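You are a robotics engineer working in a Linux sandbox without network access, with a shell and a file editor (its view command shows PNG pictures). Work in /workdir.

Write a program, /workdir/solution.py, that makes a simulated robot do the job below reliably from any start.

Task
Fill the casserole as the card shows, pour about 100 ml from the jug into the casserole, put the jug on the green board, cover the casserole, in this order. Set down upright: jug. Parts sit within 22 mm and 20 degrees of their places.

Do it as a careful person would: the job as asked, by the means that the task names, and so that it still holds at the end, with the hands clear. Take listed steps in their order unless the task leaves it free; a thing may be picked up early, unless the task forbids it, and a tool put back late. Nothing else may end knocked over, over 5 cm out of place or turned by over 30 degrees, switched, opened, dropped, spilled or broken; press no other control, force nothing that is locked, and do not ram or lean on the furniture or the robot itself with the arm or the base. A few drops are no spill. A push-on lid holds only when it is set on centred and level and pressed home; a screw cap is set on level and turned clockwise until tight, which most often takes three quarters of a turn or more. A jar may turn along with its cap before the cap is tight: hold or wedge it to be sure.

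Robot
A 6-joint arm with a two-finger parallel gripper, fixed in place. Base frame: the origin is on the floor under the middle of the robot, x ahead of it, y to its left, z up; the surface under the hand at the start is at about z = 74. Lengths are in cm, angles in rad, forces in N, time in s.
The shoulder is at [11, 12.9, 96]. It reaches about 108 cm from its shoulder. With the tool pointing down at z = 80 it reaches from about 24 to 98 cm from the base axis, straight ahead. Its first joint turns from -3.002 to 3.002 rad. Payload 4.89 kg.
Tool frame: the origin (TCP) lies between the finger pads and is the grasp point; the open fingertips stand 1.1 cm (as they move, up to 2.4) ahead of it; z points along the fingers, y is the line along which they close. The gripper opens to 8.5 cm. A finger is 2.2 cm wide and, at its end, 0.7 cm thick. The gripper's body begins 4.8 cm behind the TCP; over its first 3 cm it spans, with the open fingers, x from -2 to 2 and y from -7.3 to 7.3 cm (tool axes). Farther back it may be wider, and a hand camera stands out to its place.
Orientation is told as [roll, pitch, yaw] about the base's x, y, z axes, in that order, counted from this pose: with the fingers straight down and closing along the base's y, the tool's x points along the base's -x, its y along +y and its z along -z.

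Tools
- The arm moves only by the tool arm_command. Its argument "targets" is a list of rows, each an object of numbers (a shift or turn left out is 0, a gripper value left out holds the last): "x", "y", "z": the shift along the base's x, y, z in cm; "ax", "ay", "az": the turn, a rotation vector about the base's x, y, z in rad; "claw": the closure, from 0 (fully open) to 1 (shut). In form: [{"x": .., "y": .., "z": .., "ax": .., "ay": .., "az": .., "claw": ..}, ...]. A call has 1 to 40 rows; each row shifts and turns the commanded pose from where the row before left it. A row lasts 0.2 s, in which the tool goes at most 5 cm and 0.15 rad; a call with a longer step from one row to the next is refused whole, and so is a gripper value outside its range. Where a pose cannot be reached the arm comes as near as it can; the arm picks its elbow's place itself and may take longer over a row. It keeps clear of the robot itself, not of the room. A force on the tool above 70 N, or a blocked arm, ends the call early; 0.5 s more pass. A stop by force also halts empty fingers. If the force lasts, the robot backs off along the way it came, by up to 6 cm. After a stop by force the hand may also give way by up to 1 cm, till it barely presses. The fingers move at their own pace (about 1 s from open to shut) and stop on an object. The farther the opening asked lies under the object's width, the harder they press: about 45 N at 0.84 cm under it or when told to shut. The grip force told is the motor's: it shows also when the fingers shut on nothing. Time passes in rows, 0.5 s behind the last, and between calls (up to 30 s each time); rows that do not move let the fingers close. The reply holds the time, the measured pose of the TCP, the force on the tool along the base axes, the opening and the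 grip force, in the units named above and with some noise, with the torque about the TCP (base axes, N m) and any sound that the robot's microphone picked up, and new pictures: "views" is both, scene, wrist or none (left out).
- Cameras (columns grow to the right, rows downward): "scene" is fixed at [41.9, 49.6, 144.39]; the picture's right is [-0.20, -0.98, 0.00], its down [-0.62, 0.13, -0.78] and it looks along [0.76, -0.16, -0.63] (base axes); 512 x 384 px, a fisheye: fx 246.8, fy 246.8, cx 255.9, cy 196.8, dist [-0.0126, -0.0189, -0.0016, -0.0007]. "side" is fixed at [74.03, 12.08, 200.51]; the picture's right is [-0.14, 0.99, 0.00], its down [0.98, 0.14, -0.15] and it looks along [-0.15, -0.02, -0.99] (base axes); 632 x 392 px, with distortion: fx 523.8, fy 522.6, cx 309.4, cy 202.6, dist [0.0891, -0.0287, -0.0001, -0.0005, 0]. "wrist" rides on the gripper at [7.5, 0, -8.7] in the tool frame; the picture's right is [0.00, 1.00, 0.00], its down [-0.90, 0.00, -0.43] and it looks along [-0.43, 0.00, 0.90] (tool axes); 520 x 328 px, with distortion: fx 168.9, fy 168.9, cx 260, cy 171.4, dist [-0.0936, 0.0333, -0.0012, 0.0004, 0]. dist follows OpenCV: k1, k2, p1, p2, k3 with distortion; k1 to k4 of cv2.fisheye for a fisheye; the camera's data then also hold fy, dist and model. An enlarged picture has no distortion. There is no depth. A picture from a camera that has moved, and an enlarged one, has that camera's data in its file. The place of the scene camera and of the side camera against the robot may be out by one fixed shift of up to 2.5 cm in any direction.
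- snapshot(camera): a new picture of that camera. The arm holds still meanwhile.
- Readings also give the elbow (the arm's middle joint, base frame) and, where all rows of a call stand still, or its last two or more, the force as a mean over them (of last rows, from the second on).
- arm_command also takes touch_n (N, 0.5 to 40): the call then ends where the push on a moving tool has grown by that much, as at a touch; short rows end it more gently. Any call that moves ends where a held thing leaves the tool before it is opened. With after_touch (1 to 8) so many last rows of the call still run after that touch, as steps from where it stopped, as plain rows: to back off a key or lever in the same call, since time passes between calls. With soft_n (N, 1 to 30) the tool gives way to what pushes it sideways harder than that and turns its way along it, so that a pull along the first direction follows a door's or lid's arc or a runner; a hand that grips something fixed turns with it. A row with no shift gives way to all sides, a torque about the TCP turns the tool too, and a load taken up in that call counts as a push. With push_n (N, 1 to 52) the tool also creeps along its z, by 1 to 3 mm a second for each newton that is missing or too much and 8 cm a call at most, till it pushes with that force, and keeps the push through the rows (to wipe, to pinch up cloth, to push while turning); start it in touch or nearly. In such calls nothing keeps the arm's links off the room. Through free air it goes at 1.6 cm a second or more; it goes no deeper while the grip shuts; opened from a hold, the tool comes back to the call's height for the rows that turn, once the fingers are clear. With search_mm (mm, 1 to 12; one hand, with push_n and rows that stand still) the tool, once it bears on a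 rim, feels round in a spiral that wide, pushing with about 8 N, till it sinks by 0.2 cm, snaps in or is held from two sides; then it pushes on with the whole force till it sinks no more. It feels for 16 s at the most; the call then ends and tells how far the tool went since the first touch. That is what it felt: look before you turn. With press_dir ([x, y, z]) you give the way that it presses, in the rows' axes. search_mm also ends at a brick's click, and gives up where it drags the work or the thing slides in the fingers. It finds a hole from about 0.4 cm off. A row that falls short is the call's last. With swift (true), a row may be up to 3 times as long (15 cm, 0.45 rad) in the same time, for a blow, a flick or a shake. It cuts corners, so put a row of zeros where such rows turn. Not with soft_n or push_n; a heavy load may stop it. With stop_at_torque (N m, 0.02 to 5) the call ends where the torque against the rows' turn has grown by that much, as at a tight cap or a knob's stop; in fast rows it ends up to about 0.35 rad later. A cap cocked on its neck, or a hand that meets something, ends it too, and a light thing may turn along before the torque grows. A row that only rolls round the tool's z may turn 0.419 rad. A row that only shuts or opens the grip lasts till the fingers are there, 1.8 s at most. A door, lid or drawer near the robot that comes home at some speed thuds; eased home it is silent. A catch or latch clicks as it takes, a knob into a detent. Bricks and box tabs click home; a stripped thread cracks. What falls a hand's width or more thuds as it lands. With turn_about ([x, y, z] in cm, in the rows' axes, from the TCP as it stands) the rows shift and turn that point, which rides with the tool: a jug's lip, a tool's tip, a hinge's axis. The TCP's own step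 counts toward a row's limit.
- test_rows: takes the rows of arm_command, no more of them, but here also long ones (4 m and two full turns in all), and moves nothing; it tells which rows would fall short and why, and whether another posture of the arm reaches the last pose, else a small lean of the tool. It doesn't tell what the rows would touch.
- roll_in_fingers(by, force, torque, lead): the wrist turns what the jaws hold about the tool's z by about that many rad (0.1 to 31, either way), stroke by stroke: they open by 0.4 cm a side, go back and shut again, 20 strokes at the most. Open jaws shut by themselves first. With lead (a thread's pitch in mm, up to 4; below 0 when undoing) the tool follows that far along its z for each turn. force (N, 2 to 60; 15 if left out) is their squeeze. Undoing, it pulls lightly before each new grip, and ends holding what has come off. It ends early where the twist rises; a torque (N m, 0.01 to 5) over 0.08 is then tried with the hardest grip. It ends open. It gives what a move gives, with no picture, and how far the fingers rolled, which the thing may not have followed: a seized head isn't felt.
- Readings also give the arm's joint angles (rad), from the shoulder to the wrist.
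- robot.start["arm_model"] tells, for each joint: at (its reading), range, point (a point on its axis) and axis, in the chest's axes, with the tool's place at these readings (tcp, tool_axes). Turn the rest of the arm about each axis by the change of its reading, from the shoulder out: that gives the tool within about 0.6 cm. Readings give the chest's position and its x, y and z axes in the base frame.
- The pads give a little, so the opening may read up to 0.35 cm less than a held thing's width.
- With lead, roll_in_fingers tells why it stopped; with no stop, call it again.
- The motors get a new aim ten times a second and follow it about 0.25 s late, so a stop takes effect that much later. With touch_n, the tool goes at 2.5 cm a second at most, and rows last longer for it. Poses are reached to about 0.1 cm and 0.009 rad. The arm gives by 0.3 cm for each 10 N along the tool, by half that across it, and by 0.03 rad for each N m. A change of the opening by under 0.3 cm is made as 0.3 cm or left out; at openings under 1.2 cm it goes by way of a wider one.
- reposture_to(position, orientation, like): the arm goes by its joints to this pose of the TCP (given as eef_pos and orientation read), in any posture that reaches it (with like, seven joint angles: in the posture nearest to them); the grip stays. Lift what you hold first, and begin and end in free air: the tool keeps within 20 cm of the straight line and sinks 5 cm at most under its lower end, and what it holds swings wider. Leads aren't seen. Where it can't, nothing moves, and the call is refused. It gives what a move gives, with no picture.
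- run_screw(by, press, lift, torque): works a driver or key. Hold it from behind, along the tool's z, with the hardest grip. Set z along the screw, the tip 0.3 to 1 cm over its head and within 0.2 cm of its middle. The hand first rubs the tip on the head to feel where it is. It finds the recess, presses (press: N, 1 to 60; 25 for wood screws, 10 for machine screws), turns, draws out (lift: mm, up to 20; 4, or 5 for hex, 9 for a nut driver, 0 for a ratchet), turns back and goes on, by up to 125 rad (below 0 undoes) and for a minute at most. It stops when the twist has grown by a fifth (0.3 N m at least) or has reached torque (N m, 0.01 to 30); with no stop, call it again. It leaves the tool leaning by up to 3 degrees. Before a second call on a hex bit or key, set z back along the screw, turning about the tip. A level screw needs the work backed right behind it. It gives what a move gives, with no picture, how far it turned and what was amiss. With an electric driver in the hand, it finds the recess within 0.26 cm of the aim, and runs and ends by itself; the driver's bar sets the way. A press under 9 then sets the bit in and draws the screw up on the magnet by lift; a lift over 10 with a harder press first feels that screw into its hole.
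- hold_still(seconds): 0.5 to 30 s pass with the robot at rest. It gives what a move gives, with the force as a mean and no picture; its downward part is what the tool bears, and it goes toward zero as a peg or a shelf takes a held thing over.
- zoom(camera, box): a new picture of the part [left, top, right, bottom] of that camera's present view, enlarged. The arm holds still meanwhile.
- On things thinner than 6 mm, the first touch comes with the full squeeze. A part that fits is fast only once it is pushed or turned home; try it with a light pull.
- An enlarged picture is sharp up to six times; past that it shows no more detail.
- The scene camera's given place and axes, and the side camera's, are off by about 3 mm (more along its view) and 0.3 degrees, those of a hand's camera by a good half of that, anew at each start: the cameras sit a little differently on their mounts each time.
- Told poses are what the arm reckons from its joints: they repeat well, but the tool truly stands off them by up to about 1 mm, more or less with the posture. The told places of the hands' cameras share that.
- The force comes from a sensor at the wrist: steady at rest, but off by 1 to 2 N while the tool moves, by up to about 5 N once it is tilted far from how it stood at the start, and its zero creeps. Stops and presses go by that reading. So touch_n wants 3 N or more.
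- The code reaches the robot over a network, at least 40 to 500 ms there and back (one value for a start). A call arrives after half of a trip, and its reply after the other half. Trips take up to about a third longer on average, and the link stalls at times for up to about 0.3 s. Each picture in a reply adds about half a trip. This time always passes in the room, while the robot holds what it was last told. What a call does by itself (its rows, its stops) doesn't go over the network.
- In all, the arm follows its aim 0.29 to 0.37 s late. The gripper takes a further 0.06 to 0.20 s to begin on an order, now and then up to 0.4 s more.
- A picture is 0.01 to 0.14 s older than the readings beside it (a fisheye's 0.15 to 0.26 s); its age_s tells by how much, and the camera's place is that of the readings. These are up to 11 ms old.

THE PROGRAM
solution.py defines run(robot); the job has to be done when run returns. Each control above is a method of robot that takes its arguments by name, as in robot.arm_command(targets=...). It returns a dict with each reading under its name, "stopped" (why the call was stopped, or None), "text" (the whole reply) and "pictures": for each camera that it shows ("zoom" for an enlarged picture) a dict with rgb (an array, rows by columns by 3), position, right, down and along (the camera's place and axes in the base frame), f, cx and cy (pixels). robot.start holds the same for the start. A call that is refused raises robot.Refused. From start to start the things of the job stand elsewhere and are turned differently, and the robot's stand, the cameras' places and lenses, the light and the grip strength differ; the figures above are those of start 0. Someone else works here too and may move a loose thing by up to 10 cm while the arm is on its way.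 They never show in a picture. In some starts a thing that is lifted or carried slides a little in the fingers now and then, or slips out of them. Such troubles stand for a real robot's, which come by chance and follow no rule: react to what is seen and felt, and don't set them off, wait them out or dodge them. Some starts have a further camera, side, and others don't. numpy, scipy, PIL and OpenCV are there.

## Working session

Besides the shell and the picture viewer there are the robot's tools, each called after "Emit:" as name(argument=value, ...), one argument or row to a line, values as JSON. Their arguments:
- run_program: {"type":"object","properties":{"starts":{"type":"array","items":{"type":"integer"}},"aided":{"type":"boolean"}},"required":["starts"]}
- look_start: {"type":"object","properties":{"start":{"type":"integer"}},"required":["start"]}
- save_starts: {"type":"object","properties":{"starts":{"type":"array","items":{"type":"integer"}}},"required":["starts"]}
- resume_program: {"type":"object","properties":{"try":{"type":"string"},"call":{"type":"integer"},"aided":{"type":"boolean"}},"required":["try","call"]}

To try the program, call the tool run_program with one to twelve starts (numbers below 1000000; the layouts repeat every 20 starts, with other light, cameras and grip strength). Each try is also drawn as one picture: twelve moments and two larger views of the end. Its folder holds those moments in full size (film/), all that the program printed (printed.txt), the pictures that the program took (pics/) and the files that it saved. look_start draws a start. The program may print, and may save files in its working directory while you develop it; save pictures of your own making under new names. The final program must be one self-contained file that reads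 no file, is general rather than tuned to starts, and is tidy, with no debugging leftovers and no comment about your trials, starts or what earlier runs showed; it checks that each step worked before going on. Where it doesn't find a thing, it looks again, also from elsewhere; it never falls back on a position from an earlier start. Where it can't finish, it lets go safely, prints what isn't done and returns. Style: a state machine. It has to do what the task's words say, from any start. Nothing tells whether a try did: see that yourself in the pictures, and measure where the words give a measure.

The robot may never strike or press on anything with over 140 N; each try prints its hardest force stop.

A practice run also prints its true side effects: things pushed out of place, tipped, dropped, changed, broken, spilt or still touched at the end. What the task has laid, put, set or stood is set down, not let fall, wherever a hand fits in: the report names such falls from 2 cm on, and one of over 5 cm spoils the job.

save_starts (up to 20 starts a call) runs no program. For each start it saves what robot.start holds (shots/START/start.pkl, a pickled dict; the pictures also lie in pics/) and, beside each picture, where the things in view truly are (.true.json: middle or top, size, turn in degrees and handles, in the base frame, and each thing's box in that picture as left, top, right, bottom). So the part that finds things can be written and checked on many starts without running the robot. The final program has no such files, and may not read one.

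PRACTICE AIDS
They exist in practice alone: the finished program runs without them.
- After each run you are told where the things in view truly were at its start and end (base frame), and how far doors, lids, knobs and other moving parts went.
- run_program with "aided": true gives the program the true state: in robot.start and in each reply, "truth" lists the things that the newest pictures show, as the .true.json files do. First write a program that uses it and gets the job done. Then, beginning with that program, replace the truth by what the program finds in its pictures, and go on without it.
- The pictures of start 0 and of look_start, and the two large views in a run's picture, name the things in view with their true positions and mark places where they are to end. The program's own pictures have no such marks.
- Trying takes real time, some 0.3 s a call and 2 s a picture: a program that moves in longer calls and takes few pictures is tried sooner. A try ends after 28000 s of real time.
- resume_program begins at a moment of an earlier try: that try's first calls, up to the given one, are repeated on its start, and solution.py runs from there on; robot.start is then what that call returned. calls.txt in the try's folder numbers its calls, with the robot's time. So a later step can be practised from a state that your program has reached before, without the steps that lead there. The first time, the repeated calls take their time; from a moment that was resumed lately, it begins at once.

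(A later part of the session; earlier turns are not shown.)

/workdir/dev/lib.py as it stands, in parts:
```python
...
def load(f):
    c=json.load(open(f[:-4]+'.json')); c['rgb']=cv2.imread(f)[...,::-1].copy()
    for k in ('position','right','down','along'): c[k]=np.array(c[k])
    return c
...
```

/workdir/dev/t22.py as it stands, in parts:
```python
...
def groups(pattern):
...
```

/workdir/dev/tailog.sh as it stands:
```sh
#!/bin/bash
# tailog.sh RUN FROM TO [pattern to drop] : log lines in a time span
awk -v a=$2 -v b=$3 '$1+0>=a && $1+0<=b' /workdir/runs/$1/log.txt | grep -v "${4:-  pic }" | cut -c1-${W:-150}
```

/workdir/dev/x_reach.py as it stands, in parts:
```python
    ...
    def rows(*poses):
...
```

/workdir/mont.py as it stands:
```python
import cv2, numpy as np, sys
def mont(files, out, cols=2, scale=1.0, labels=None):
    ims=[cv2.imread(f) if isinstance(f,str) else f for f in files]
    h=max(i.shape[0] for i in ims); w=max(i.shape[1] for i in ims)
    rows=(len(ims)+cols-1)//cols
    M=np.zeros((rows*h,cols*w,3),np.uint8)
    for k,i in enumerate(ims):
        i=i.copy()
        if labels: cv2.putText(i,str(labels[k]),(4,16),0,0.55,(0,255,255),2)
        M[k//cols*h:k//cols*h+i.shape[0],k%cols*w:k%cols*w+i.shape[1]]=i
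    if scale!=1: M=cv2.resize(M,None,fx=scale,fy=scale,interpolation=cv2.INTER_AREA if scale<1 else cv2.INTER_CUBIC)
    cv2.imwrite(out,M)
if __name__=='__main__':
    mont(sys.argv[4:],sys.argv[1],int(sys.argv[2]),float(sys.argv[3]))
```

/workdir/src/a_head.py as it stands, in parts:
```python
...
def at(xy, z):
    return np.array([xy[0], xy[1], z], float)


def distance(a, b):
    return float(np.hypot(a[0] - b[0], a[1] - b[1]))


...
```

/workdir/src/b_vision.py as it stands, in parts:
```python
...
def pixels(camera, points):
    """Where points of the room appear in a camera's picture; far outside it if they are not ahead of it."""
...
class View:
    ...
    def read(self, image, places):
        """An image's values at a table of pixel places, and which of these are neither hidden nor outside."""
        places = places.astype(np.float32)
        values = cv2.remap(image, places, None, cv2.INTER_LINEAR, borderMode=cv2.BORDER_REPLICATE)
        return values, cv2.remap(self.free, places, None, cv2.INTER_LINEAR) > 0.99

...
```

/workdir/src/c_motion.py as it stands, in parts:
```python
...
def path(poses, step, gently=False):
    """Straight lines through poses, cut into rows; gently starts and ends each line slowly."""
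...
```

Emit:
run_program(
  starts=[61,66,72,79],
  aided=true,
)

```text
start 61: the program ran to its end; ended at 819 s after 305 calls; force stops 0; side effects: none; picture: runs/042_start61/film.png
truly, at the start (base frame, cm): casserole middle [62.4, 13.7, 78.3], turned -81.0 degrees; seared beef joint middle [41.8, -12.7, 76.7], turned -8.0 degrees; seared beef joint middle [54.5, -15.4, 76.7], turned -14.0 degrees; carrot chunk middle [33.4, -38.3, 76.2], turned 45.0 degrees; carrot chunk middle [39.7, -39.6, 76.2], turned -8.0 degrees; carrot chunk middle [45.9, -40.8, 76.2], turned 132.0 degrees; carrot chunk middle [52.2, -42.1, 76.2], turned 41.0 degrees; carrot chunk middle [34.7, -32.1, 76.2], turned 34.0 degrees; potato half middle [35.9, -25.9, 76.0], turned 80.0 degrees; potato half middle [42.2, -27.2, 76.0], turned 170.0 degrees; potato half middle [48.5, -28.5, 76.0], turned 104.0 degrees; potato half middle [54.7, -29.8, 76.0], turned 24.0 degrees; potato half middle [53.5, -36.0, 76.0], turned 95.0 degrees; peeled shallot middle [40.9, -33.4, 76.4], turned -5.0 degrees; peeled shallot middle [47.2, -34.7, 76.4], turned 76.0 degrees; carrot round middle [37.3, -19.4, 75.4], turned 102.0 degrees
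truly, at the end (base frame, cm): casserole middle [62.4, 13.7, 78.3], turned -81.0 degrees; seared beef joint middle [59.2, 13.2, 76.4], turned -81.0 degrees; seared beef joint middle [65.7, 14.5, 76.4], turned -81.0 degrees; carrot chunk middle [56.9, 20.7, 75.9], turned 50.0 degrees; carrot chunk middle [61.0, 22.5, 75.9], turned -47.0 degrees; carrot chunk middle [65.5, 22.0, 75.9], turned -113.0 degrees; carrot chunk middle [69.2, 19.4, 75.9], turned 122.0 degrees; carrot chunk middle [54.1, 16.9, 75.9], turned 61.0 degrees; potato half middle [56.1, 7.7, 75.8], turned -135.0 degrees; potato half middle [58.7, 6.0, 75.8], turned -116.0 degrees; potato half middle [64.2, 4.8, 75.8], turned 97.0 degrees; potato half middle [68.1, 6.9, 75.8], turned -50.0 degrees; potato half middle [70.8, 10.6, 75.8], turned 158.0 degrees; peeled shallot middle [53.6, 12.3, 76.2], turned 49.0 degrees; peeled shallot middle [71.1, 15.2, 76.2], turned 125.0 degrees; carrot round middle [58.9, 15.4, 78.9], turned 107.0 degrees
613 leaf ; drop at 7 638 again: the arm was stopped (forced)
664 leaf in pot; 686 again: what was held has left the fingers
712 stems in pot; 738 leaf in pot; 788 stems in pot; Stopped: could not find the herb bundle for place 17. Not done: filling the casserole, pouring the wine, putting the jug on the board, covering the casserole.

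start 66: the program ran to its end; ended at 1443 s after 663 calls; force stops 0; side effects: none; picture: runs/042_start66/film.png
truly, at the start (base frame, cm): casserole middle [70.2, 15.4, 78.3], turned -89.0 degrees; seared beef joint middle [60.2, -38.6, 76.7], turned 175.0 degrees; seared beef joint middle [47.4, -36.9, 76.7], turned 170.0 degrees; carrot chunk middle [66.9, -12.6, 76.2], turned -131.0 degrees; carrot chunk middle [60.6, -11.7, 76.2], turned 176.0 degrees; carrot chunk middle [54.2, -10.9, 76.2], turned -45.0 degrees; carrot chunk middle [47.9, -10.0, 76.2], turned -135.0 degrees; carrot chunk middle [66.1, -18.9, 76.2], turned -142.0 degrees; potato half middle [65.2, -25.1, 76.0], turned -97.0 degrees; potato half middle [58.9, -24.2, 76.0], turned -6.0 degrees; potato half middle [52.5, -23.4, 76.0], turned -72.0 degrees; potato half middle [46.2, -22.5, 76.0], turned -152.0 degrees; potato half middle [47.1, -16.3, 76.0], turned -81.0 degrees; peeled shallot middle [59.7, -18.0, 76.4], turned 179.0 degrees; peeled shallot middle [53.4, -17.1, 76.4], turned -101.0 degrees; carrot round middle [64.3, -31.7, 75.4], turned -74.0 degrees
truly, at the end (base frame, cm): casserole middle [70.2, 15.4, 78.3], turned -89.0 degrees; seared beef joint middle [73.7, 15.1, 76.4], turned -90.0 degrees; seared beef joint middle [67.6, 15.7, 76.4], turned -82.0 degrees; carrot chunk middle [74.5, 23.0, 75.9], turned -58.0 degrees; carrot chunk middle [70.2, 24.2, 75.9], turned -78.0 degrees; carrot chunk middle [65.7, 23.2, 75.9], turned -91.0 degrees; carrot chunk middle [62.4, 19.8, 75.9], turned -151.0 degrees; carrot chunk middle [77.8, 20.1, 75.9], turned -93.0 degrees; potato half middle [78.2, 11.1, 75.8], turned -26.0 degrees; potato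 half middle [75.1, 8.0, 75.8], turned -57.0 degrees; potato half middle [70.7, 6.6, 75.8], turned -87.0 degrees; potato half middle [66.1, 6.2, 75.8], turned -97.0 degrees; potato half middle [46.2, -27.5, 76.0], turned 40.0 degrees; peeled shallot middle [78.9, 15.6, 76.2], turned -162.0 degrees; peeled shallot middle [61.2, 15.2, 76.2], turned -79.0 degrees; carrot round middle [73.3, 13.3, 78.9], turned -50.0 degrees
174 again: the fingers closed on no carrot chunk
544 leaf ; drop at 11 565 again: the arm was stopped (forced)
577 leaf ; drop at 11 600 again: the arm was stopped (forced)
622 stems in pot; 653 again: what was held has left the fingers
774 again: something is in the way of the potato half for place 12
850 again: something is in the way of the potato half for place 12
927 again: something is in the way of the potato half for place 12
1007 again: something is in the way of the potato half for place 12
1082 again: something is in the way of the potato half for place 12
1154 again: something is in the way of the potato half for place 12
1229 again: something is in the way of the potato half for place 12
1300 again: something is in the way of the potato half for place 12
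1372 again: something is in the way of the potato half for place 12
Stopped: could not place the potato half for place 12. Not done: filling the casserole, pouring the wine, putting the jug on the board, covering the casserole.

start 72: the program ran to its end; ended at 636 s after 267 calls; force stops 0; side effects: none; picture: runs/042_start72/film.png
truly, at the start (base frame, cm): casserole middle [70.5, -42.7, 78.3], turned -138.0 degrees; seared beef joint middle [47.8, -53.7, 76.7], turned -47.0 degrees; seared beef joint middle [56.2, -63.6, 76.7], turned -52.0 degrees; carrot chunk middle [25.5, -68.6, 76.2], turned 7.0 degrees; carrot chunk middle [29.6, -73.5, 76.2], turned -46.0 degrees; carrot chunk middle [33.7, -78.4, 76.2], turned 94.0 degrees; carrot chunk middle [37.9, -83.3, 76.2], turned 3.0 degrees; carrot chunk middle [30.3, -64.5, 76.2], turned -4.0 degrees; potato half middle [35.1, -60.5, 76.0], turned 42.0 degrees; potato half middle [39.2, -65.3, 76.0], turned 132.0 degrees; potato half middle [43.4, -70.2, 76.0], turned 66.0 degrees; potato half middle [47.5, -75.1, 76.0], turned -14.0 degrees; potato half middle [42.7, -79.2, 76.0], turned 57.0 degrees; peeled shallot middle [34.4, -69.4, 76.4], turned -43.0 degrees; peeled shallot middle [38.5, -74.3, 76.4], turned 38.0 degrees; carrot round middle [40.2, -56.1, 75.4], turned 64.0 degrees
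truly, at the end (base frame, cm): casserole middle [70.5, -42.7, 78.3], turned -138.0 degrees; seared beef joint middle [68.1, -40.4, 76.4], turned 42.0 degrees; seared beef joint middle [72.8, -45.3, 76.4], turned 43.0 degrees; carrot chunk middle [73.2, -34.2, 75.9], turned -27.0 degrees; carrot chunk middle [76.9, -36.8, 75.9], turned -111.0 degrees; carrot chunk middle [78.9, -40.9, 75.9], turned 177.0 degrees; carrot chunk middle [79.0, -45.4, 75.9], turned 55.0 degrees; carrot chunk middle [68.6, -34.1, 75.9], turned -12.0 degrees; potato half middle [61.9, -40.0, 75.8], turned 162.0 degrees; potato half middle [61.6, -44.8, 75.8], turned -166.0 degrees; potato half middle [64.0, -48.8, 75.8], turned 41.0 degrees; potato half middle [67.9, -51.3, 75.8], turned -106.0 degrees; potato half middle [72.4, -51.5, 75.8], turned 100.0 degrees; peeled shallot middle [64.3, -36.1, 76.2], turned -23.0 degrees; peeled shallot middle [76.3, -49.2, 76.2], turned 57.0 degrees; carrot round middle [69.9, -38.8, 78.9], turned 69.0 degrees
547 leaf ; drop at 4 572 again: the arm was stopped (forced)
596 leaf in pot;

start 79: the program ran to its end; ended at 1190 s after 551 calls; force stops 0; side effects: cs bay broken; picture: runs/042_start79/film.png
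truly, at the start (base frame, cm): casserole middle [67.8, 13.4, 78.3], turned -90.0 degrees; seared beef joint middle [47.6, -29.0, 76.7], turned 59.0 degrees; seared beef joint middle [54.9, -18.3, 76.7], turned 53.0 degrees; carrot chunk middle [67.8, -46.7, 76.2], turned 113.0 degrees; carrot chunk middle [71.4, -41.4, 76.2], turned 59.0 degrees; carrot chunk middle [75.1, -36.1, 76.2], turned -161.0 degrees; carrot chunk middle [78.7, -30.9, 76.2], turned 108.0 degrees; carrot chunk middle [62.6, -43.1, 76.2], turned 101.0 degrees; potato half middle [57.4, -39.6, 76.0], turned 147.0 degrees; potato half middle [61.1, -34.3, 76.0], turned -123.0 degrees; potato half middle [64.7, -29.0, 76.0], turned 171.0 degrees; potato half middle [68.3, -23.7, 76.0], turned 92.0 degrees; potato half middle [73.5, -27.3, 76.0], turned 162.0 degrees; peeled shallot middle [66.2, -37.9, 76.4], turned 62.0 degrees; peeled shallot middle [69.9, -32.6, 76.4], turned 143.0 degrees; carrot round middle [51.9, -35.8, 75.4], turned 169.0 degrees
truly, at the end (base frame, cm): casserole middle [67.8, 13.4, 78.3], turned -90.0 degrees; seared beef joint middle [64.6, 13.4, 76.4], turned 90.0 degrees; seared beef joint middle [71.2, 13.2, 76.4], turned 89.0 degrees; carrot chunk middle [72.2, 21.0, 75.9], turned -151.0 degrees; carrot chunk middle [75.3, 17.8, 75.9], turned 129.0 degrees; carrot chunk middle [63.3, 21.2, 75.9], turned 173.0 degrees; carrot chunk middle [67.8, 22.3, 75.9], turned 41.0 degrees; carrot chunk middle [60.0, 17.8, 75.9], turned 106.0 degrees; potato half middle [72.3, 5.8, 75.8], turned 120.0 degrees; potato half middle [60.0, 8.7, 75.8], turned -154.0 degrees; potato half middle [68.0, 4.5, 75.8], turned 90.0 degrees; potato half middle [63.6, 5.5, 75.8],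 turned 60.0 degrees; potato half middle [75.5, 8.9, 75.8], turned 147.0 degrees; peeled shallot middle [58.6, 13.3, 76.2], turned 94.0 degrees; peeled shallot middle [76.4, 13.4, 76.2], turned 169.0 degrees; carrot round middle [70.9, 11.2, 78.9], turned 176.0 degrees
242 again: the fingers closed on no carrot chunk
556 leaf ; drop at 4 576 again: the arm was stopped (forced)
599 leaf in pot; drop at 4 616 again: the arm was stopped (forced)
639 leaf in pot; 683 leaf ; drop at 11 709 again: the arm was stopped (forced)
757 leaf ; 772 again: the fingers closed on no herb bundle
788 leaf ; 848 leaf ; 855 again: the herb bundle is no longer where it was
867 leaf ; 875 again: the herb bundle is no longer where it was
904 leaf ; drop at 16 927 again: the arm was stopped (forced)
942 leaf ; 983 leaf ; drop at 4 1010 again: the arm was stopped (forced)
1032 leaf in pot; drop at 4 1049 again: the arm was stopped (forced)
1072 leaf in pot; 1108 again: the fingers closed on no herb bundle
1129 leaf in pot; 1185 leaf ; Stopped: could not take the herb bundle for place 17. Not done: filling the casserole, pouring the wine, putting the jug on the board, covering the casserole.
```

```bash
cd /workdir && cat > dev/pots.py <<'E'
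# pots.py RUN T0 : last casserole view of each look
exec(open('/workdir/dev/lib.py').read())
ims=[];labs=[]
for run,t0 in zip(sys.argv[1::2],sys.argv[2::2]):
    d=pickle.load(open(f'/workdir/runs/{run}/data.pkl','rb')); L=d['log']; xy=d['room']['pot'][0]; n=0
    for i,e in enumerate(L):
        if e['t']>float(t0) and e['by']=='look_into_casserole' and (i+1==len(L) or L[i+1]['by']!=e['by']) and n<6:
            c=e['pic']; u=pixels(c,at(xy,77)); r=np.linalg.norm(pixels(c,at(xy,77)+13*c['right'])-u); s=125/r
            ims.append(cv2.warpAffine(c['rgb'][...,::-1],np.float32([[s,0,125-u[0]*s],[0,s,125-u[1]*s]]),(250,250),flags=cv2.INTER_AREA)); labs.append('%s %d t%.0f'%(run[-2:],i,e['t'])); n+=1
mont(ims,'v/a.png',5,1,labels=labs)
E
python dev/pots.py 042_start61 640 042_start66 600 042_start79 580; for r in "61 660 820" "66 618 780"; do set -- $r; W=170 dev/tailog.sh 042_start$1 $2 $3 'STATE decide\|find_board\|pic \|track_pot\|find_pieces -> .[cps]\|w8.5' | cut -c1-190 | head -60; done
```

```text
 664.4      find_pieces -> [herb bundle[56.26  4.94] z74.64 y124 q0.65]
 664.4 STATE choose_piece
 664.4      plan_detour -> [3.86, herb bundle[56.26  4.94] z74.64 y124 q0.65, [56.88  5.82 77.5 ] y55 p-17 r-0, 7.30, 0, [ 40.58 -13.8   77.77] y55 p-17 r-0, 0.00]
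 664.4 STATE take_piece
 670.0   # [56.82  5.76 88.04] y55 p-17 r0 w7.32/7.30 0.1N [-1.1  0.4  0.1] 
 670.0      find_pieces -> [herb bundle[56.82  5.91] z74.64 y115 q0.55]
 672.8   # [57.41  6.82 88.12] y55 p-17 r-0 w7.32/7.30 0.1N [-1.   0.  -0.7] 
 678.6   # [57.47  6.77 77.8 ] y55 p-17 r0 w7.32/7.30 0.1N [-1.   0.3 -0.6] stopped in row 22: the force on the tool changed by as much as was asked; the commanded pose n
 678.6      find_pieces -> [herb bundle[57.01  6.26] z74.64 y113 q0.58]
 681.7   # [57.47  6.78 77.8 ] y55 p-17 r0 w6.04/6.05 0.0N [-1.2  0.1  0.1] 
 683.3   # [57.48  6.79 77.85] y55 p-17 r0 w5.96/5.73 5.2N [-0.7 -0.2  1.2] 
 685.6   # [57.44  6.82 88.05] y55 p-17 r0 w5.71/5.73 0.0N [-0.6  0.4 -0.1] 
 685.6 DISTURBED what was held has left the fingers
 685.6 STATE recover
 687.4   # [57.44  6.82 88.04] y55 p-17 r0 w6.53/6.51 0.0N [-0.9  0.5 -0.4] 
 689.0   # [57.44  6.82 88.04] y55 p-17 r0 w6.53/6.51 0.1N [-1.  -0.1 -0.4] 
 689.0 STATE count_pieces
 693.0      find_pieces -> []
 712.5      find_pieces -> [herb bundle[55.36  4.31] z74.64 y150 q0.52 T180]
 712.5 STATE choose_piece
 712.5      plan_detour -> None
 712.5 STATE search_piece
 718.3      find_pieces -> []
 718.3 STATE choose_piece
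 718.3 STATE search_piece
 737.6      find_pieces -> [herb bundle[55.57  4.65] z74.64 y145 q0.66]
 737.6 STATE choose_piece
 737.6      plan_detour -> None
 737.6 STATE search_piece
 742.8      find_pieces -> []
 742.8 STATE choose_piece
 742.8 STATE search_piece
 747.2      find_pieces -> []
 747.2 STATE choose_piece
 747.2 STATE search_piece
 752.3      find_pieces -> []
 752.3 STATE choose_piece
 752.3 STATE search_piece
 759.9      find_pieces -> []
 759.9 STATE choose_piece
 759.9 STATE search_piece
 764.2      find_pieces -> [herb bundle[56.15  4.21] z74.64 y143 q0.57]
 764.2 STATE choose_piece
 764.2 STATE search_piece
 770.2      find_pieces -> []
 770.2 STATE choose_piece
 770.2 STATE search_piece
 787.7      find_pieces -> [herb bundle[55.4   4.32] z74.64 y149 q0.51 T180]
 787.7 STATE choose_piece
 787.7      plan_detour -> None
 787.7 STATE search_piece
 792.5      find_pieces -> []
 792.5 STATE choose_piece
 792.5 STATE search_piece
 796.7      find_pieces -> []
 796.7 STATE choose_piece
 796.7 STATE search_piece
 801.8      find_pieces -> []
 801.8 STATE choose_piece
 801.8 STATE search_piece
 621.6      find_pieces -> [herb bundle[64.7   8.67] z74.53 y21 q0.50 T180]
 621.6 STATE choose_piece
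 621.6      plan_detour -> [3.82, herb bundle[64.7   8.67] z74.53 y21 q0.50 T180, [65.09  9.55 77.55] y80 p-15 r9, 8.20, 0, [ 56.22 -13.09  77.82] y50 p-15 r9, 0.00]
 621.6 STATE take_piece
 631.6   # [65.06  9.58 88.02] y80 p-15 r8 w8.19/8.20 0.0N [ 0.3 -0.2  1.5] 
 632.8   # [65.06  9.59 88.02] y81 p-15 r9 w8.19/8.20 0.1N [-0.3 -0.3  1.7] 
 637.9   # [65.16  9.48 77.89] y80 p-15 r9 w8.19/8.20 0.1N [-0.3 -0.3  0.2] stopped in row 21: the force on the tool changed by as much as was asked; the commanded pose n
 637.9      find_pieces -> []
 640.0   # [65.04  9.55 77.98] y80 p-15 r9 w6.16/6.05 1.1N [-0.5  0.3  2.4] 
 641.1   # [65.12  9.62 77.92] y80 p-15 r9 w5.77/5.73 1.5N [-0.5  0.   2.7] 
 642.3   # [65.12  9.53 77.92] y80 p-15 r9 w5.50/5.41 0.5N [-0.4 -0.7  2.9] 
 643.5   # [65.13  9.58 78.01] y80 p-15 r9 w5.11/5.09 1.0N [-1.4  0.   3.6] 
 644.7   # [65.1   9.56 78.02] y80 p-15 r9 w4.88/4.77 1.5N [-0.7  2.   5.2] 
 645.8   # [65.03  9.59 78.05] y80 p-15 r9 w4.52/4.45 2.1N [-1.4  0.3  4. ] 
 647.0   # [65.08  9.56 78.05] y80 p-15 r9 w4.17/4.13 1.8N [-1.6 -0.1  5.2] 
 648.2   # [65.06  9.58 78.06] y80 p-15 r9 w3.82/3.81 2.8N [-2.2  0.1  6. ] 
 649.4   # [65.07  9.63 78.05] y80 p-15 r9 w3.67/3.49 3.4N [-2.1  1.7  6.5] 
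 650.7   # [65.14  9.67 78.08] y80 p-15 r9 w3.35/3.17 6.8N [-0.8  3.2  6.3] 
 652.7   # [65.06  9.54 87.84] y80 p-15 r9 w3.12/3.17 0.1N [ 0.4 -0.5  0.3] 
 652.7 DISTURBED what was held has left the fingers
 652.7 STATE recover
 654.1   # [65.06  9.54 87.84] y80 p-15 r9 w3.94/3.92 0.0N [ 0.4 -0.6  0.2] 
 655.3   # [65.06  9.54 87.94] y80 p-15 r9 w3.94/3.92 0.0N [ 0.  -0.1  0.1] 
 655.3 STATE count_pieces
 659.5   # [ 53.1  -23.17 106.85] y-26 p-3 r-0 w8.46/8.50 0.0N [ 1.   1.  -0.1] 
 659.5      find_pieces -> []
 665.5   # [70.4  15.46 95.17] y53 p-9 r-0 w8.46/8.50 0.1N [-0.2  0.1 -0.1] 
 674.2   # [70.35 15.35 95.2 ] y-27 p-8 r0 w8.46/8.50 0.0N [ 1.2  1.3 -0.3] 
 677.5   # [75.33 16.54 95.18] y14 p-9 r0 w8.46/8.50 0.0N [0.2 0.7 0. ] 
 677.5 STATE choose_piece
 677.5      plan_detour -> [3.52, potato half[64.78  9.72] z74.53 y129 q0.45, [65.   10.14 77.36] y76 p-7 r4, 5.64, 0, [ 48.13 -14.85  77.63] y76 p-7 r4, 0.00]
 677.5 STATE take_piece
 686.7   # [64.97 10.15 88.02] y76 p-7 r4 w5.69/5.64 0.1N [ 0.5 -0.2  0.2] 
 687.9   # [64.98 10.15 87.89] y76 p-8 r4 w5.69/5.64 0.1N [0.7 0.9 0.2] 
 693.5   # [65.02 10.1  77.37] y76 p-8 r4 w5.69/5.64 0.0N [ 0.8 -1.   1.9] stopped in row 22: the force on the tool changed by as much as was asked; the commanded pose no
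 695.0   # [65.02 10.1  77.38] y76 p-7 r4 w3.39/3.35 0.2N [ 0.  -1.2  1.1] 
 696.2   # [65.02 10.1  77.38] y76 p-7 r4 w3.39/3.03 12.7N [ 0.3 -1.1  0.8] 
 698.1   # [64.94 10.12 88.05] y76 p-8 r4 w3.39/3.03 12.4N [-0.4 -0.5 -0.1] 
 698.1 STATE set_aside
 700.7   # [ 48.13 -14.8   88.01] y76 p-7 r5 w3.39/3.03 12.4N [-0.1  0.   0.4] 
 704.9   # [ 48.18 -14.85  79.63] y76 p-7 r5 w3.39/3.03 12.8N [ 0.4  0.1 -0.4] 
 707.5   # [ 48.24 -14.89  77.68] y76 p-7 r4 w3.39/3.03 13.0N [0.6 1.  0.8] stopped in row 10: the force on the tool changed by as much as was asked; the commanded pose n
 708.9   # [ 48.23 -14.89  77.68] y76 p-7 r4 w4.13/4.09 0.1N [0.5 1.  0.7] 
 710.7   # [ 48.17 -14.77  88.01] y76 p-7 r4 w4.13/4.09 0.1N [ 0.3 -0.3 -0.6] 
 710.7 STATE count_pieces
 714.7   # [ 53.08 -23.24 106.73] y-26 p-3 r0 w8.46/8.50 0.1N [ 0.4  0.6 -0.1] 
 719.6   # [ 49.04 -15.11 106.84] y-19 p-3 r-0 w8.46/8.50 0.2N [1.8 0.3 0.2] 
 719.6      find_pieces -> []
 723.8   # [70.4  15.47 95.08] y54 p-9 r0 w8.46/8.50 0.0N [-0.1 -0.3  0.5] 
 731.2   # [70.42 15.37 95.21] y-27 p-9 r-0 w8.46/8.50 0.1N [ 0.3 -0.2  0.6] 
 733.9   # [75.27 16.5  95.21] y13 p-9 r-0 w8.46/8.50 0.0N [ 0.3 -0.1 -0.3] 
 733.9      find_pieces -> [herb bundle[62.92  7.19] z74.53 y141 q0.73]
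 733.9 STATE examine_piece
 738.6   # [ 42.02 -32.6   89.18] y-19 p0 r0 w8.46/8.50 0.1N [ 0.3  0.5 -0.2] 
 741.0   # [ 55.16 -17.43  89.16] y-19 p-0 r0 w8.46/8.50 0.0N [ 0.6 -0.3  0.1] 
 743.4   # [54.58  2.53 89.16] y-19 p-0 r0 w8.46/8.50 0.0N [ 0.8 -0.4 -0.5] 
 743.4      fit_tumbled -> potato half[ 48.19 -14.96] z74.80 y-143 q0.95
 743.4 STATE choose_piece
 743.4      plan_detour -> None
 743.4 STATE search_piece
```

View /workdir/v/a.png

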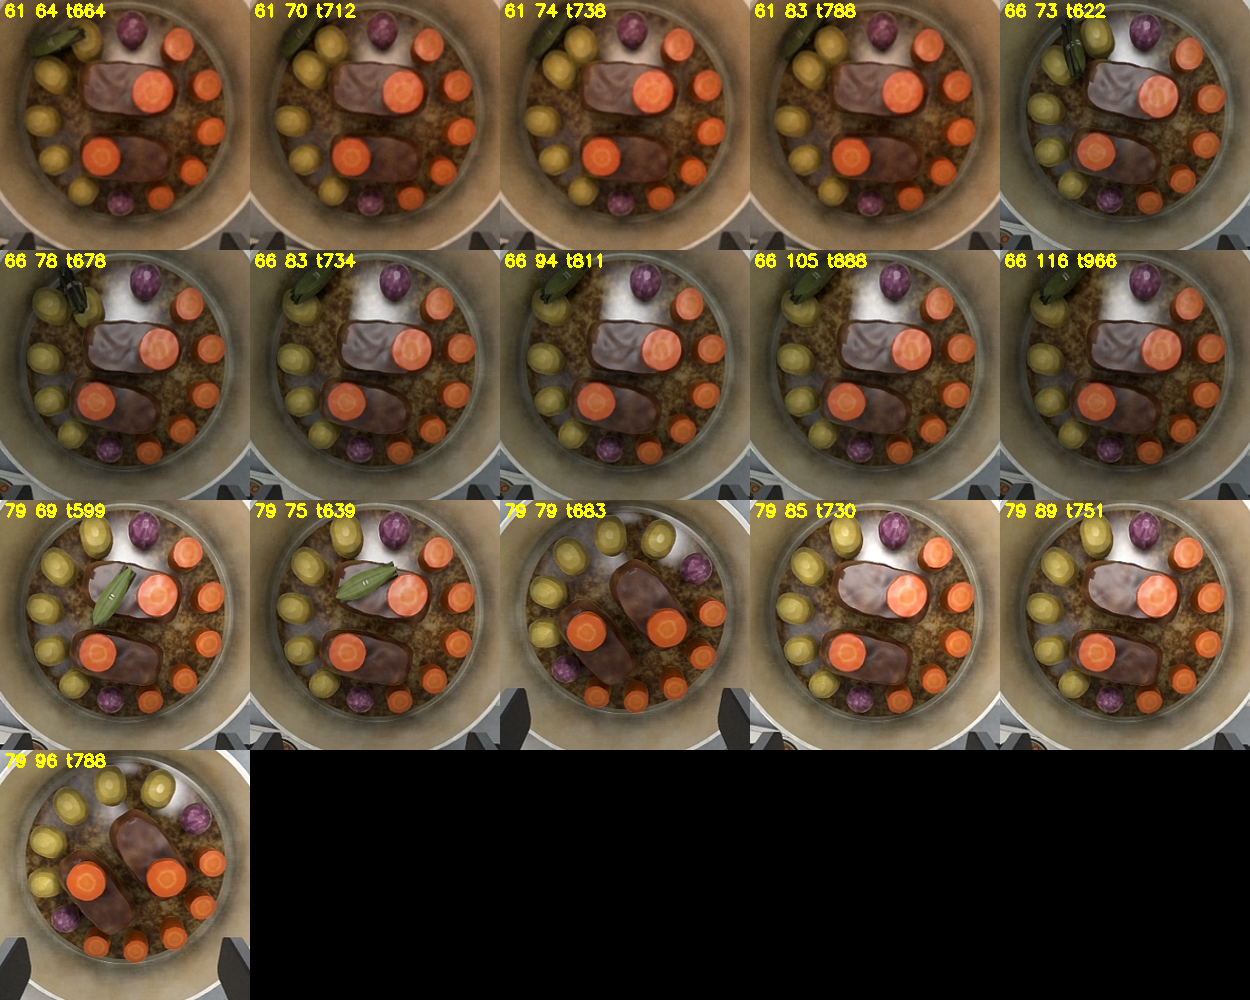

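```bash
cd /workdir && cat > dev/slips.py <<'E'
exec(open('/workdir/dev/lib.py').read())
import re,os
tot=0; rows=[]
for path_ in sorted(glob.glob('/workdir/runs/0*')):
    if not os.path.exists(path_+'/log.txt') or not os.path.exists(path_+'/data.pkl'): continue
    txt=open(path_+'/log.txt').read().split('\n')
    n=sum('STATE place_piece' in l or 'STATE set_aside' in l for l in txt); tot+=n
    pot=None; st=None; prev=None
    for k,l in enumerate(txt):
        if 'STATE' in l: st=l.split()[-1]
        m=re.search(r'(track|fit)_pot -> \[\s*([-\d.]+)\s+([-\d.]+)',l)
        if m: pot=np.array([float(m[2]),float(m[3])])
        m=re.search(r'# \[\s*([-\d.]+)\s+([-\d.]+)\s+([-\d.]+)\s*\].* w([\d.]+)/([\d.]+)',l)
        if m:
            if 'held thing left' in l and prev and pot is not None:
                p=np.array(m.groups(),float); rows.append((path_.split('/')[-1],st,p[4],distance(p,pot),p[2],distance(prev,pot),prev[2]))
            prev=np.array(m.groups(),float)
print(tot,'carries',len(rows),'slips')
for r in rows:
    if r[5]<12 or r[3]<20 or r[1] not in('place_piece','take_piece','set_aside'): print(r[0],r[1],'asked %.2f at r%.0f z%.0f from r%.0f z%.0f'%r[2:])
print(Counter(r[1] for r in rows)); print(Counter(round(r[2],1) for r in rows))
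E
python dev/slips.py
```

```text
Traceback (most recent call last):
  File "/workdir/dev/slips.py", line 15, in <module>
    if 'held thing left' in l and prev and pot is not None:
                                  ^^^^
ValueError: The truth value of an array with more than one element is ambiguous. Use a.any() or a.all()
```

```bash
cd /workdir && W=170 dev/tailog.sh 042_start79 745 1190 'STATE decide\|find_board\|pic \|track_pot\|find_pieces -> .[cps]\|w8.[45]' | cut -c1-150 | grep -v "0\.[01]N \[ *-\?0\.[0-9] *-\?0\.[0-9] *-\?0\.[0-9]\] $" | head -110
```

```text
 750.6      find_pieces -> []
 750.6 STATE choose_piece
 750.6 STATE search_piece
 753.9      find_pieces -> []
 753.9 STATE choose_piece
 753.9 STATE search_piece
 757.3      find_pieces -> [herb bundle[51.45  7.22] z74.03 y156 q0.66]
 757.3 STATE choose_piece
 757.3 STATE take_piece
 761.2   # [51.36  7.28 87.98] y-24 p0 r-0 w3.52/3.50 0.0N [ 0.3 -1.4  0.6] 
 761.2      find_pieces -> [herb bundle[51.71  7.41] z74.03 y161 q0.62]
 763.0   # [51.79  7.39 88.1 ] y-19 p-0 r0 w3.52/3.50 0.0N [ 0.3 -1.2  0.4] 
 768.5   # [51.77  7.35 76.6 ] y-19 p0 r-0 w3.52/3.50 0.1N [ 0.3 -1.1  0. ] 
 768.5      find_pieces -> [herb bundle[52.46  7.18] z74.03 y161 q0.47]
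 770.5   # [51.76  7.36 76.6 ] y-19 p0 r-0 w1.32/1.35 0.0N [ 0.4 -1.2  0.5] 
 771.8   # [51.77  7.36 76.6 ] y-19 p0 r-0 w1.08/1.03 20.4N [ 0.4 -1.2  0.2] 
 771.8 DISTURBED the fingers closed on no herb bundle
 771.8 STATE recover
 773.2   # [51.77  7.36 76.6 ] y-19 p0 r-0 w1.88/1.88 0.1N [ 0.4 -1.2  0.4] 
 775.1 STATE count_pieces
 778.3      find_pieces -> []
 784.0      find_pieces -> [herb bundle[51.59  7.26] z74.03 y160 q0.53]
 787.5 STATE choose_piece
 787.5      plan_detour -> [1.33, herb bundle[51.59  7.26] z74.03 y160 q0.53, [51.15  7.09 76.89] y21 p17 r0, 8.20, 9, [ 58.38 -23.01  77.69] y21 p17 
 787.5 STATE take_piece
 796.0   # [48.66  6.2  88.05] y21 p17 r-0 w8.24/8.20 0.0N [ 0.4 -0.5  1.4] 
 797.2   # [48.67  6.08 85.51] y20 p17 r0 w8.24/8.20 0.1N [ 0.2 -0.5  1.5] 
 801.8   # [51.17  7.01 76.93] y20 p17 r-0 w8.24/8.20 0.1N [ 0.1 -0.8  1.4] 
 801.8      find_pieces -> [herb bundle[52.25  7.69] z74.03 y162 q0.75 T180]
 803.8   # [51.16  7.02 76.92] y20 p17 r-0 w6.04/6.05 0.0N [-0.1 -0.5  1.2] 
 805.6   # [51.16  7.02 76.92] y20 p17 r-0 w5.72/5.73 0.1N [ 0.3 -0.8  1.3] 
 806.7   # [51.16  7.02 76.92] y20 p17 r-0 w5.44/5.41 0.1N [ 0.2 -1.1  1.3] 
 807.9   # [51.16  7.02 76.92] y20 p17 r-0 w5.12/5.09 0.0N [ 0.2 -0.6  1.1] 
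 809.1   # [51.16  7.02 76.92] y20 p17 r-0 w4.72/4.77 0.0N [ 0.1 -0.6  1.4] 
 810.2   # [51.16  7.02 76.92] y20 p17 r-0 w4.44/4.45 0.1N [ 0.1 -0.7  1.4] 
 811.4   # [51.16  7.02 76.92] y20 p17 r-0 w4.12/4.13 0.1N [ 0.2 -0.5  1.2] 
 812.5   # [51.16  7.02 76.92] y20 p17 r-0 w3.84/3.81 0.0N [ 0.1 -0.4  1.4] 
 813.7   # [51.16  7.02 76.92] y20 p17 r-0 w3.52/3.49 0.0N [ 0.3 -0.9  1.3] 
 814.9   # [51.16  7.02 76.92] y20 p17 r-0 w3.12/3.17 0.1N [ 0.2 -0.6  1.2] 
 816.1   # [51.16  7.02 76.92] y20 p17 r-0 w2.84/2.85 0.1N [ 0.1 -0.9  1.3] 
 817.2   # [51.16  7.02 76.92] y20 p17 r-0 w2.52/2.53 0.0N [ 0.4 -0.7  1.1] 
 818.5   # [51.16  7.02 76.92] y20 p17 r-0 w2.24/2.21 0.0N [ 0.3 -0.7  1.2] 
 819.6   # [51.16  7.02 76.92] y20 p17 r-0 w1.92/1.89 0.1N [ 0.3 -0.5  1. ] 
 820.8   # [51.16  7.02 76.92] y20 p17 r-0 w1.52/1.57 0.2N [ 0.4 -0.7  1.2] 
 822.0   # [51.16  7.02 76.92] y20 p17 r-0 w1.24/1.25 0.2N [ 0.3 -0.6  1.1] 
 823.1   # [51.16  7.02 76.92] y20 p17 r-0 w1.00/0.93 2.9N [ 0.2 -0.6  1.1] 
 825.1   # [51.16  7.02 76.92] y20 p17 r-0 w0.92/0.61 18.7N [ 0.5 -0.5  1.1] 
 827.1   # [48.58  6.19 88.06] y20 p17 r-0 w0.92/0.61 18.7N [ 0.2 -0.3  0.9] 
 827.1 STATE set_aside
 829.7   # [ 58.39 -23.04  88.01] y21 p17 r0 w0.92/0.61 19.2N [ 0.5 -0.2  1.1] 
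 833.8   # [ 58.42 -23.03  79.71] y21 p17 r0 w0.92/0.61 19.5N [ 0.3 -0.5  1.6] 
 836.2   # [ 58.41 -23.03  77.92] y21 p17 r0 w0.92/0.61 19.0N [ 0.7 -0.5  1.7] stopped in row 9: the force on the tool changed by as much as was asked
 837.8   # [ 58.4  -23.03  77.92] y21 p17 r0 w2.24/2.30 0.0N [ 0.5 -0.6  1.4] 
 839.5 STATE count_pieces
 842.1      find_pieces -> [herb bundle[ 59.4  -22.89] z74.83 y15 q0.41]
 848.0 STATE choose_piece
 848.0 STATE take_piece
 855.4      find_pieces -> []
 855.4 DISTURBED the herb bundle is no longer where it was
 855.4 STATE recover
 858.4   # [ 59.52 -22.93  88.13] y15 p-0 r-0 w4.36/4.36 0.0N [ 1.  -0.5  0.2] 
 858.4 STATE count_pieces
 860.8      find_pieces -> [herb bundle[ 59.4  -22.86] z74.83 y16 q0.40]
 867.1 STATE choose_piece
 867.1 STATE take_piece
 875.0      find_pieces -> []
 875.0 DISTURBED the herb bundle is no longer where it was
 875.0 STATE recover
 877.3   # [ 59.39 -22.87  88.03] y15 p0 r0 w4.28/4.28 0.0N [ 0.9 -1.  -0.2] 
 878.5   # [ 59.4  -22.87  88.03] y15 p0 r0 w4.28/4.28 0.1N [ 0.7 -1.   0. ] 
 878.5 STATE count_pieces
 880.8      find_pieces -> []
 885.0      find_pieces -> []
 899.8      find_pieces -> []
 899.8 STATE choose_piece
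 899.8 STATE search_piece
 903.7      find_pieces -> [herb bundle[ 59.33 -22.89] z74.83 y15 q0.46]
 903.7 STATE choose_piece
 903.7 STATE take_piece
 908.4      find_pieces -> [herb bundle[ 59.07 -22.54] z74.83 y22 q0.42]
 910.3   # [ 59.01 -22.52  88.05] y22 p0 r-0 w3.48/3.50 0.1N [ 0.6 -1.  -0.1] 
 915.5      find_pieces -> []
 920.5   # [ 59.04 -22.54  77.5 ] y22 p0 r-0 w0.96/0.71 15.5N [ 0.8 -1.   0.2] 
 922.5   # [ 59.05 -22.54  88.01] y22 p0 r-0 w0.96/0.71 14.8N [ 0.5 -0.9 -0.4] 
 922.5 STATE place_piece
 924.5   # [61.86 -5.48 87.98] y-14 p-0 r0 w0.96/0.71 15.3N [ 0.2 -1.1 -0.5] 
 925.9   # [62.34 -2.17 88.1 ] y-21 p0 r-0 w2.28/2.31 0.0N [ 0.3 -1.  -0.1]  [heard, thud]
 927.3   # [62.34 -2.17 88.1 ] y-21 p0 r-0 w0.72/0.71 0.1N [ 0.5 -1.2 -0.7] 
 927.3 FORCED DROP [herb bundle, [3.20, 0.85], [[0, 0.90], [0.90, 1]], 3, [-93, 18, 0.22, [0.01, 0.55]], 0.25, 0.35, True] [62.34 -2.17 88.1 ] y-21 p0
 927.3 DISTURBED the arm was stopped (forced)
 927.3 STATE recover
 928.6   # [62.34 -2.17 88.1 ] y-21 p0 r-0 w1.52/1.52 0.1N [ 0.2 -1.1 -0.5] 
 929.8   # [62.34 -2.17 88.1 ] y-21 p0 r-0 w1.52/1.52 0.2N [ 0.5 -1.  -0.3] 
 929.8 STATE count_pieces
 932.6      find_pieces -> []
 937.8      find_pieces -> [herb bundle[62.42 -1.06] z74.03 y36 q0.84]
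 941.5 STATE choose_piece
 941.5      plan_detour -> [1.77, herb bundle[62.42 -1.06] z74.03 y36 q0.84, [61.78 -1.59 76.89] y40 p32 r0, 3.50, 9, [ 55.87 -33.18  77.69] y40 p32 r
 941.5 STATE take_piece
 950.7   # [58.18 -4.55 88.1 ] y40 p32 r-0 w3.56/3.50 0.1N [0.1 0.1 2.4] 
 951.9   # [58.09 -4.65 84.49] y40 p31 r0 w3.52/3.50 0.1N [0.3 0.1 2.4] 
 956.2   # [61.76 -1.57 76.92] y40 p31 r0 w3.52/3.50 0.2N [-0.2 -0.3  2.2] 
 956.2      find_pieces -> [herb bundle[62.15 -1.22] z74.03 y38 q0.72]
 958.9   # [61.75 -1.58 76.95] y40 p31 r0 w1.68/1.35 14.6N [0.2 0.1 2.5] 
 961.3   # [61.72 -7.58 87.99] y40 p31 r0 w1.68/1.35 15.1N [ 0.1 -0.2  1.8] 
 961.3 STATE set_aside
 963.7   # [ 55.89 -33.21  88.05] y40 p31 r0 w1.68/1.35 14.7N [0.  0.5 2.6] 
 967.9   # [ 55.92 -33.19  79.71] y40 p32 r-0 w1.68/1.35 15.1N [ 0.3 -0.1  2.6] 
 970.5   # [ 55.92 -33.2   77.75] y40 p32 r-0 w1.68/1.35 14.9N [0.3 0.1 3.3] stopped in row 10: the force on the tool changed by as much as was asked;
 971.8   # [ 55.93 -33.19  77.74] y40 p32 r0 w2.40/2.38 0.2N [0.2 0.3 2.5] 
```

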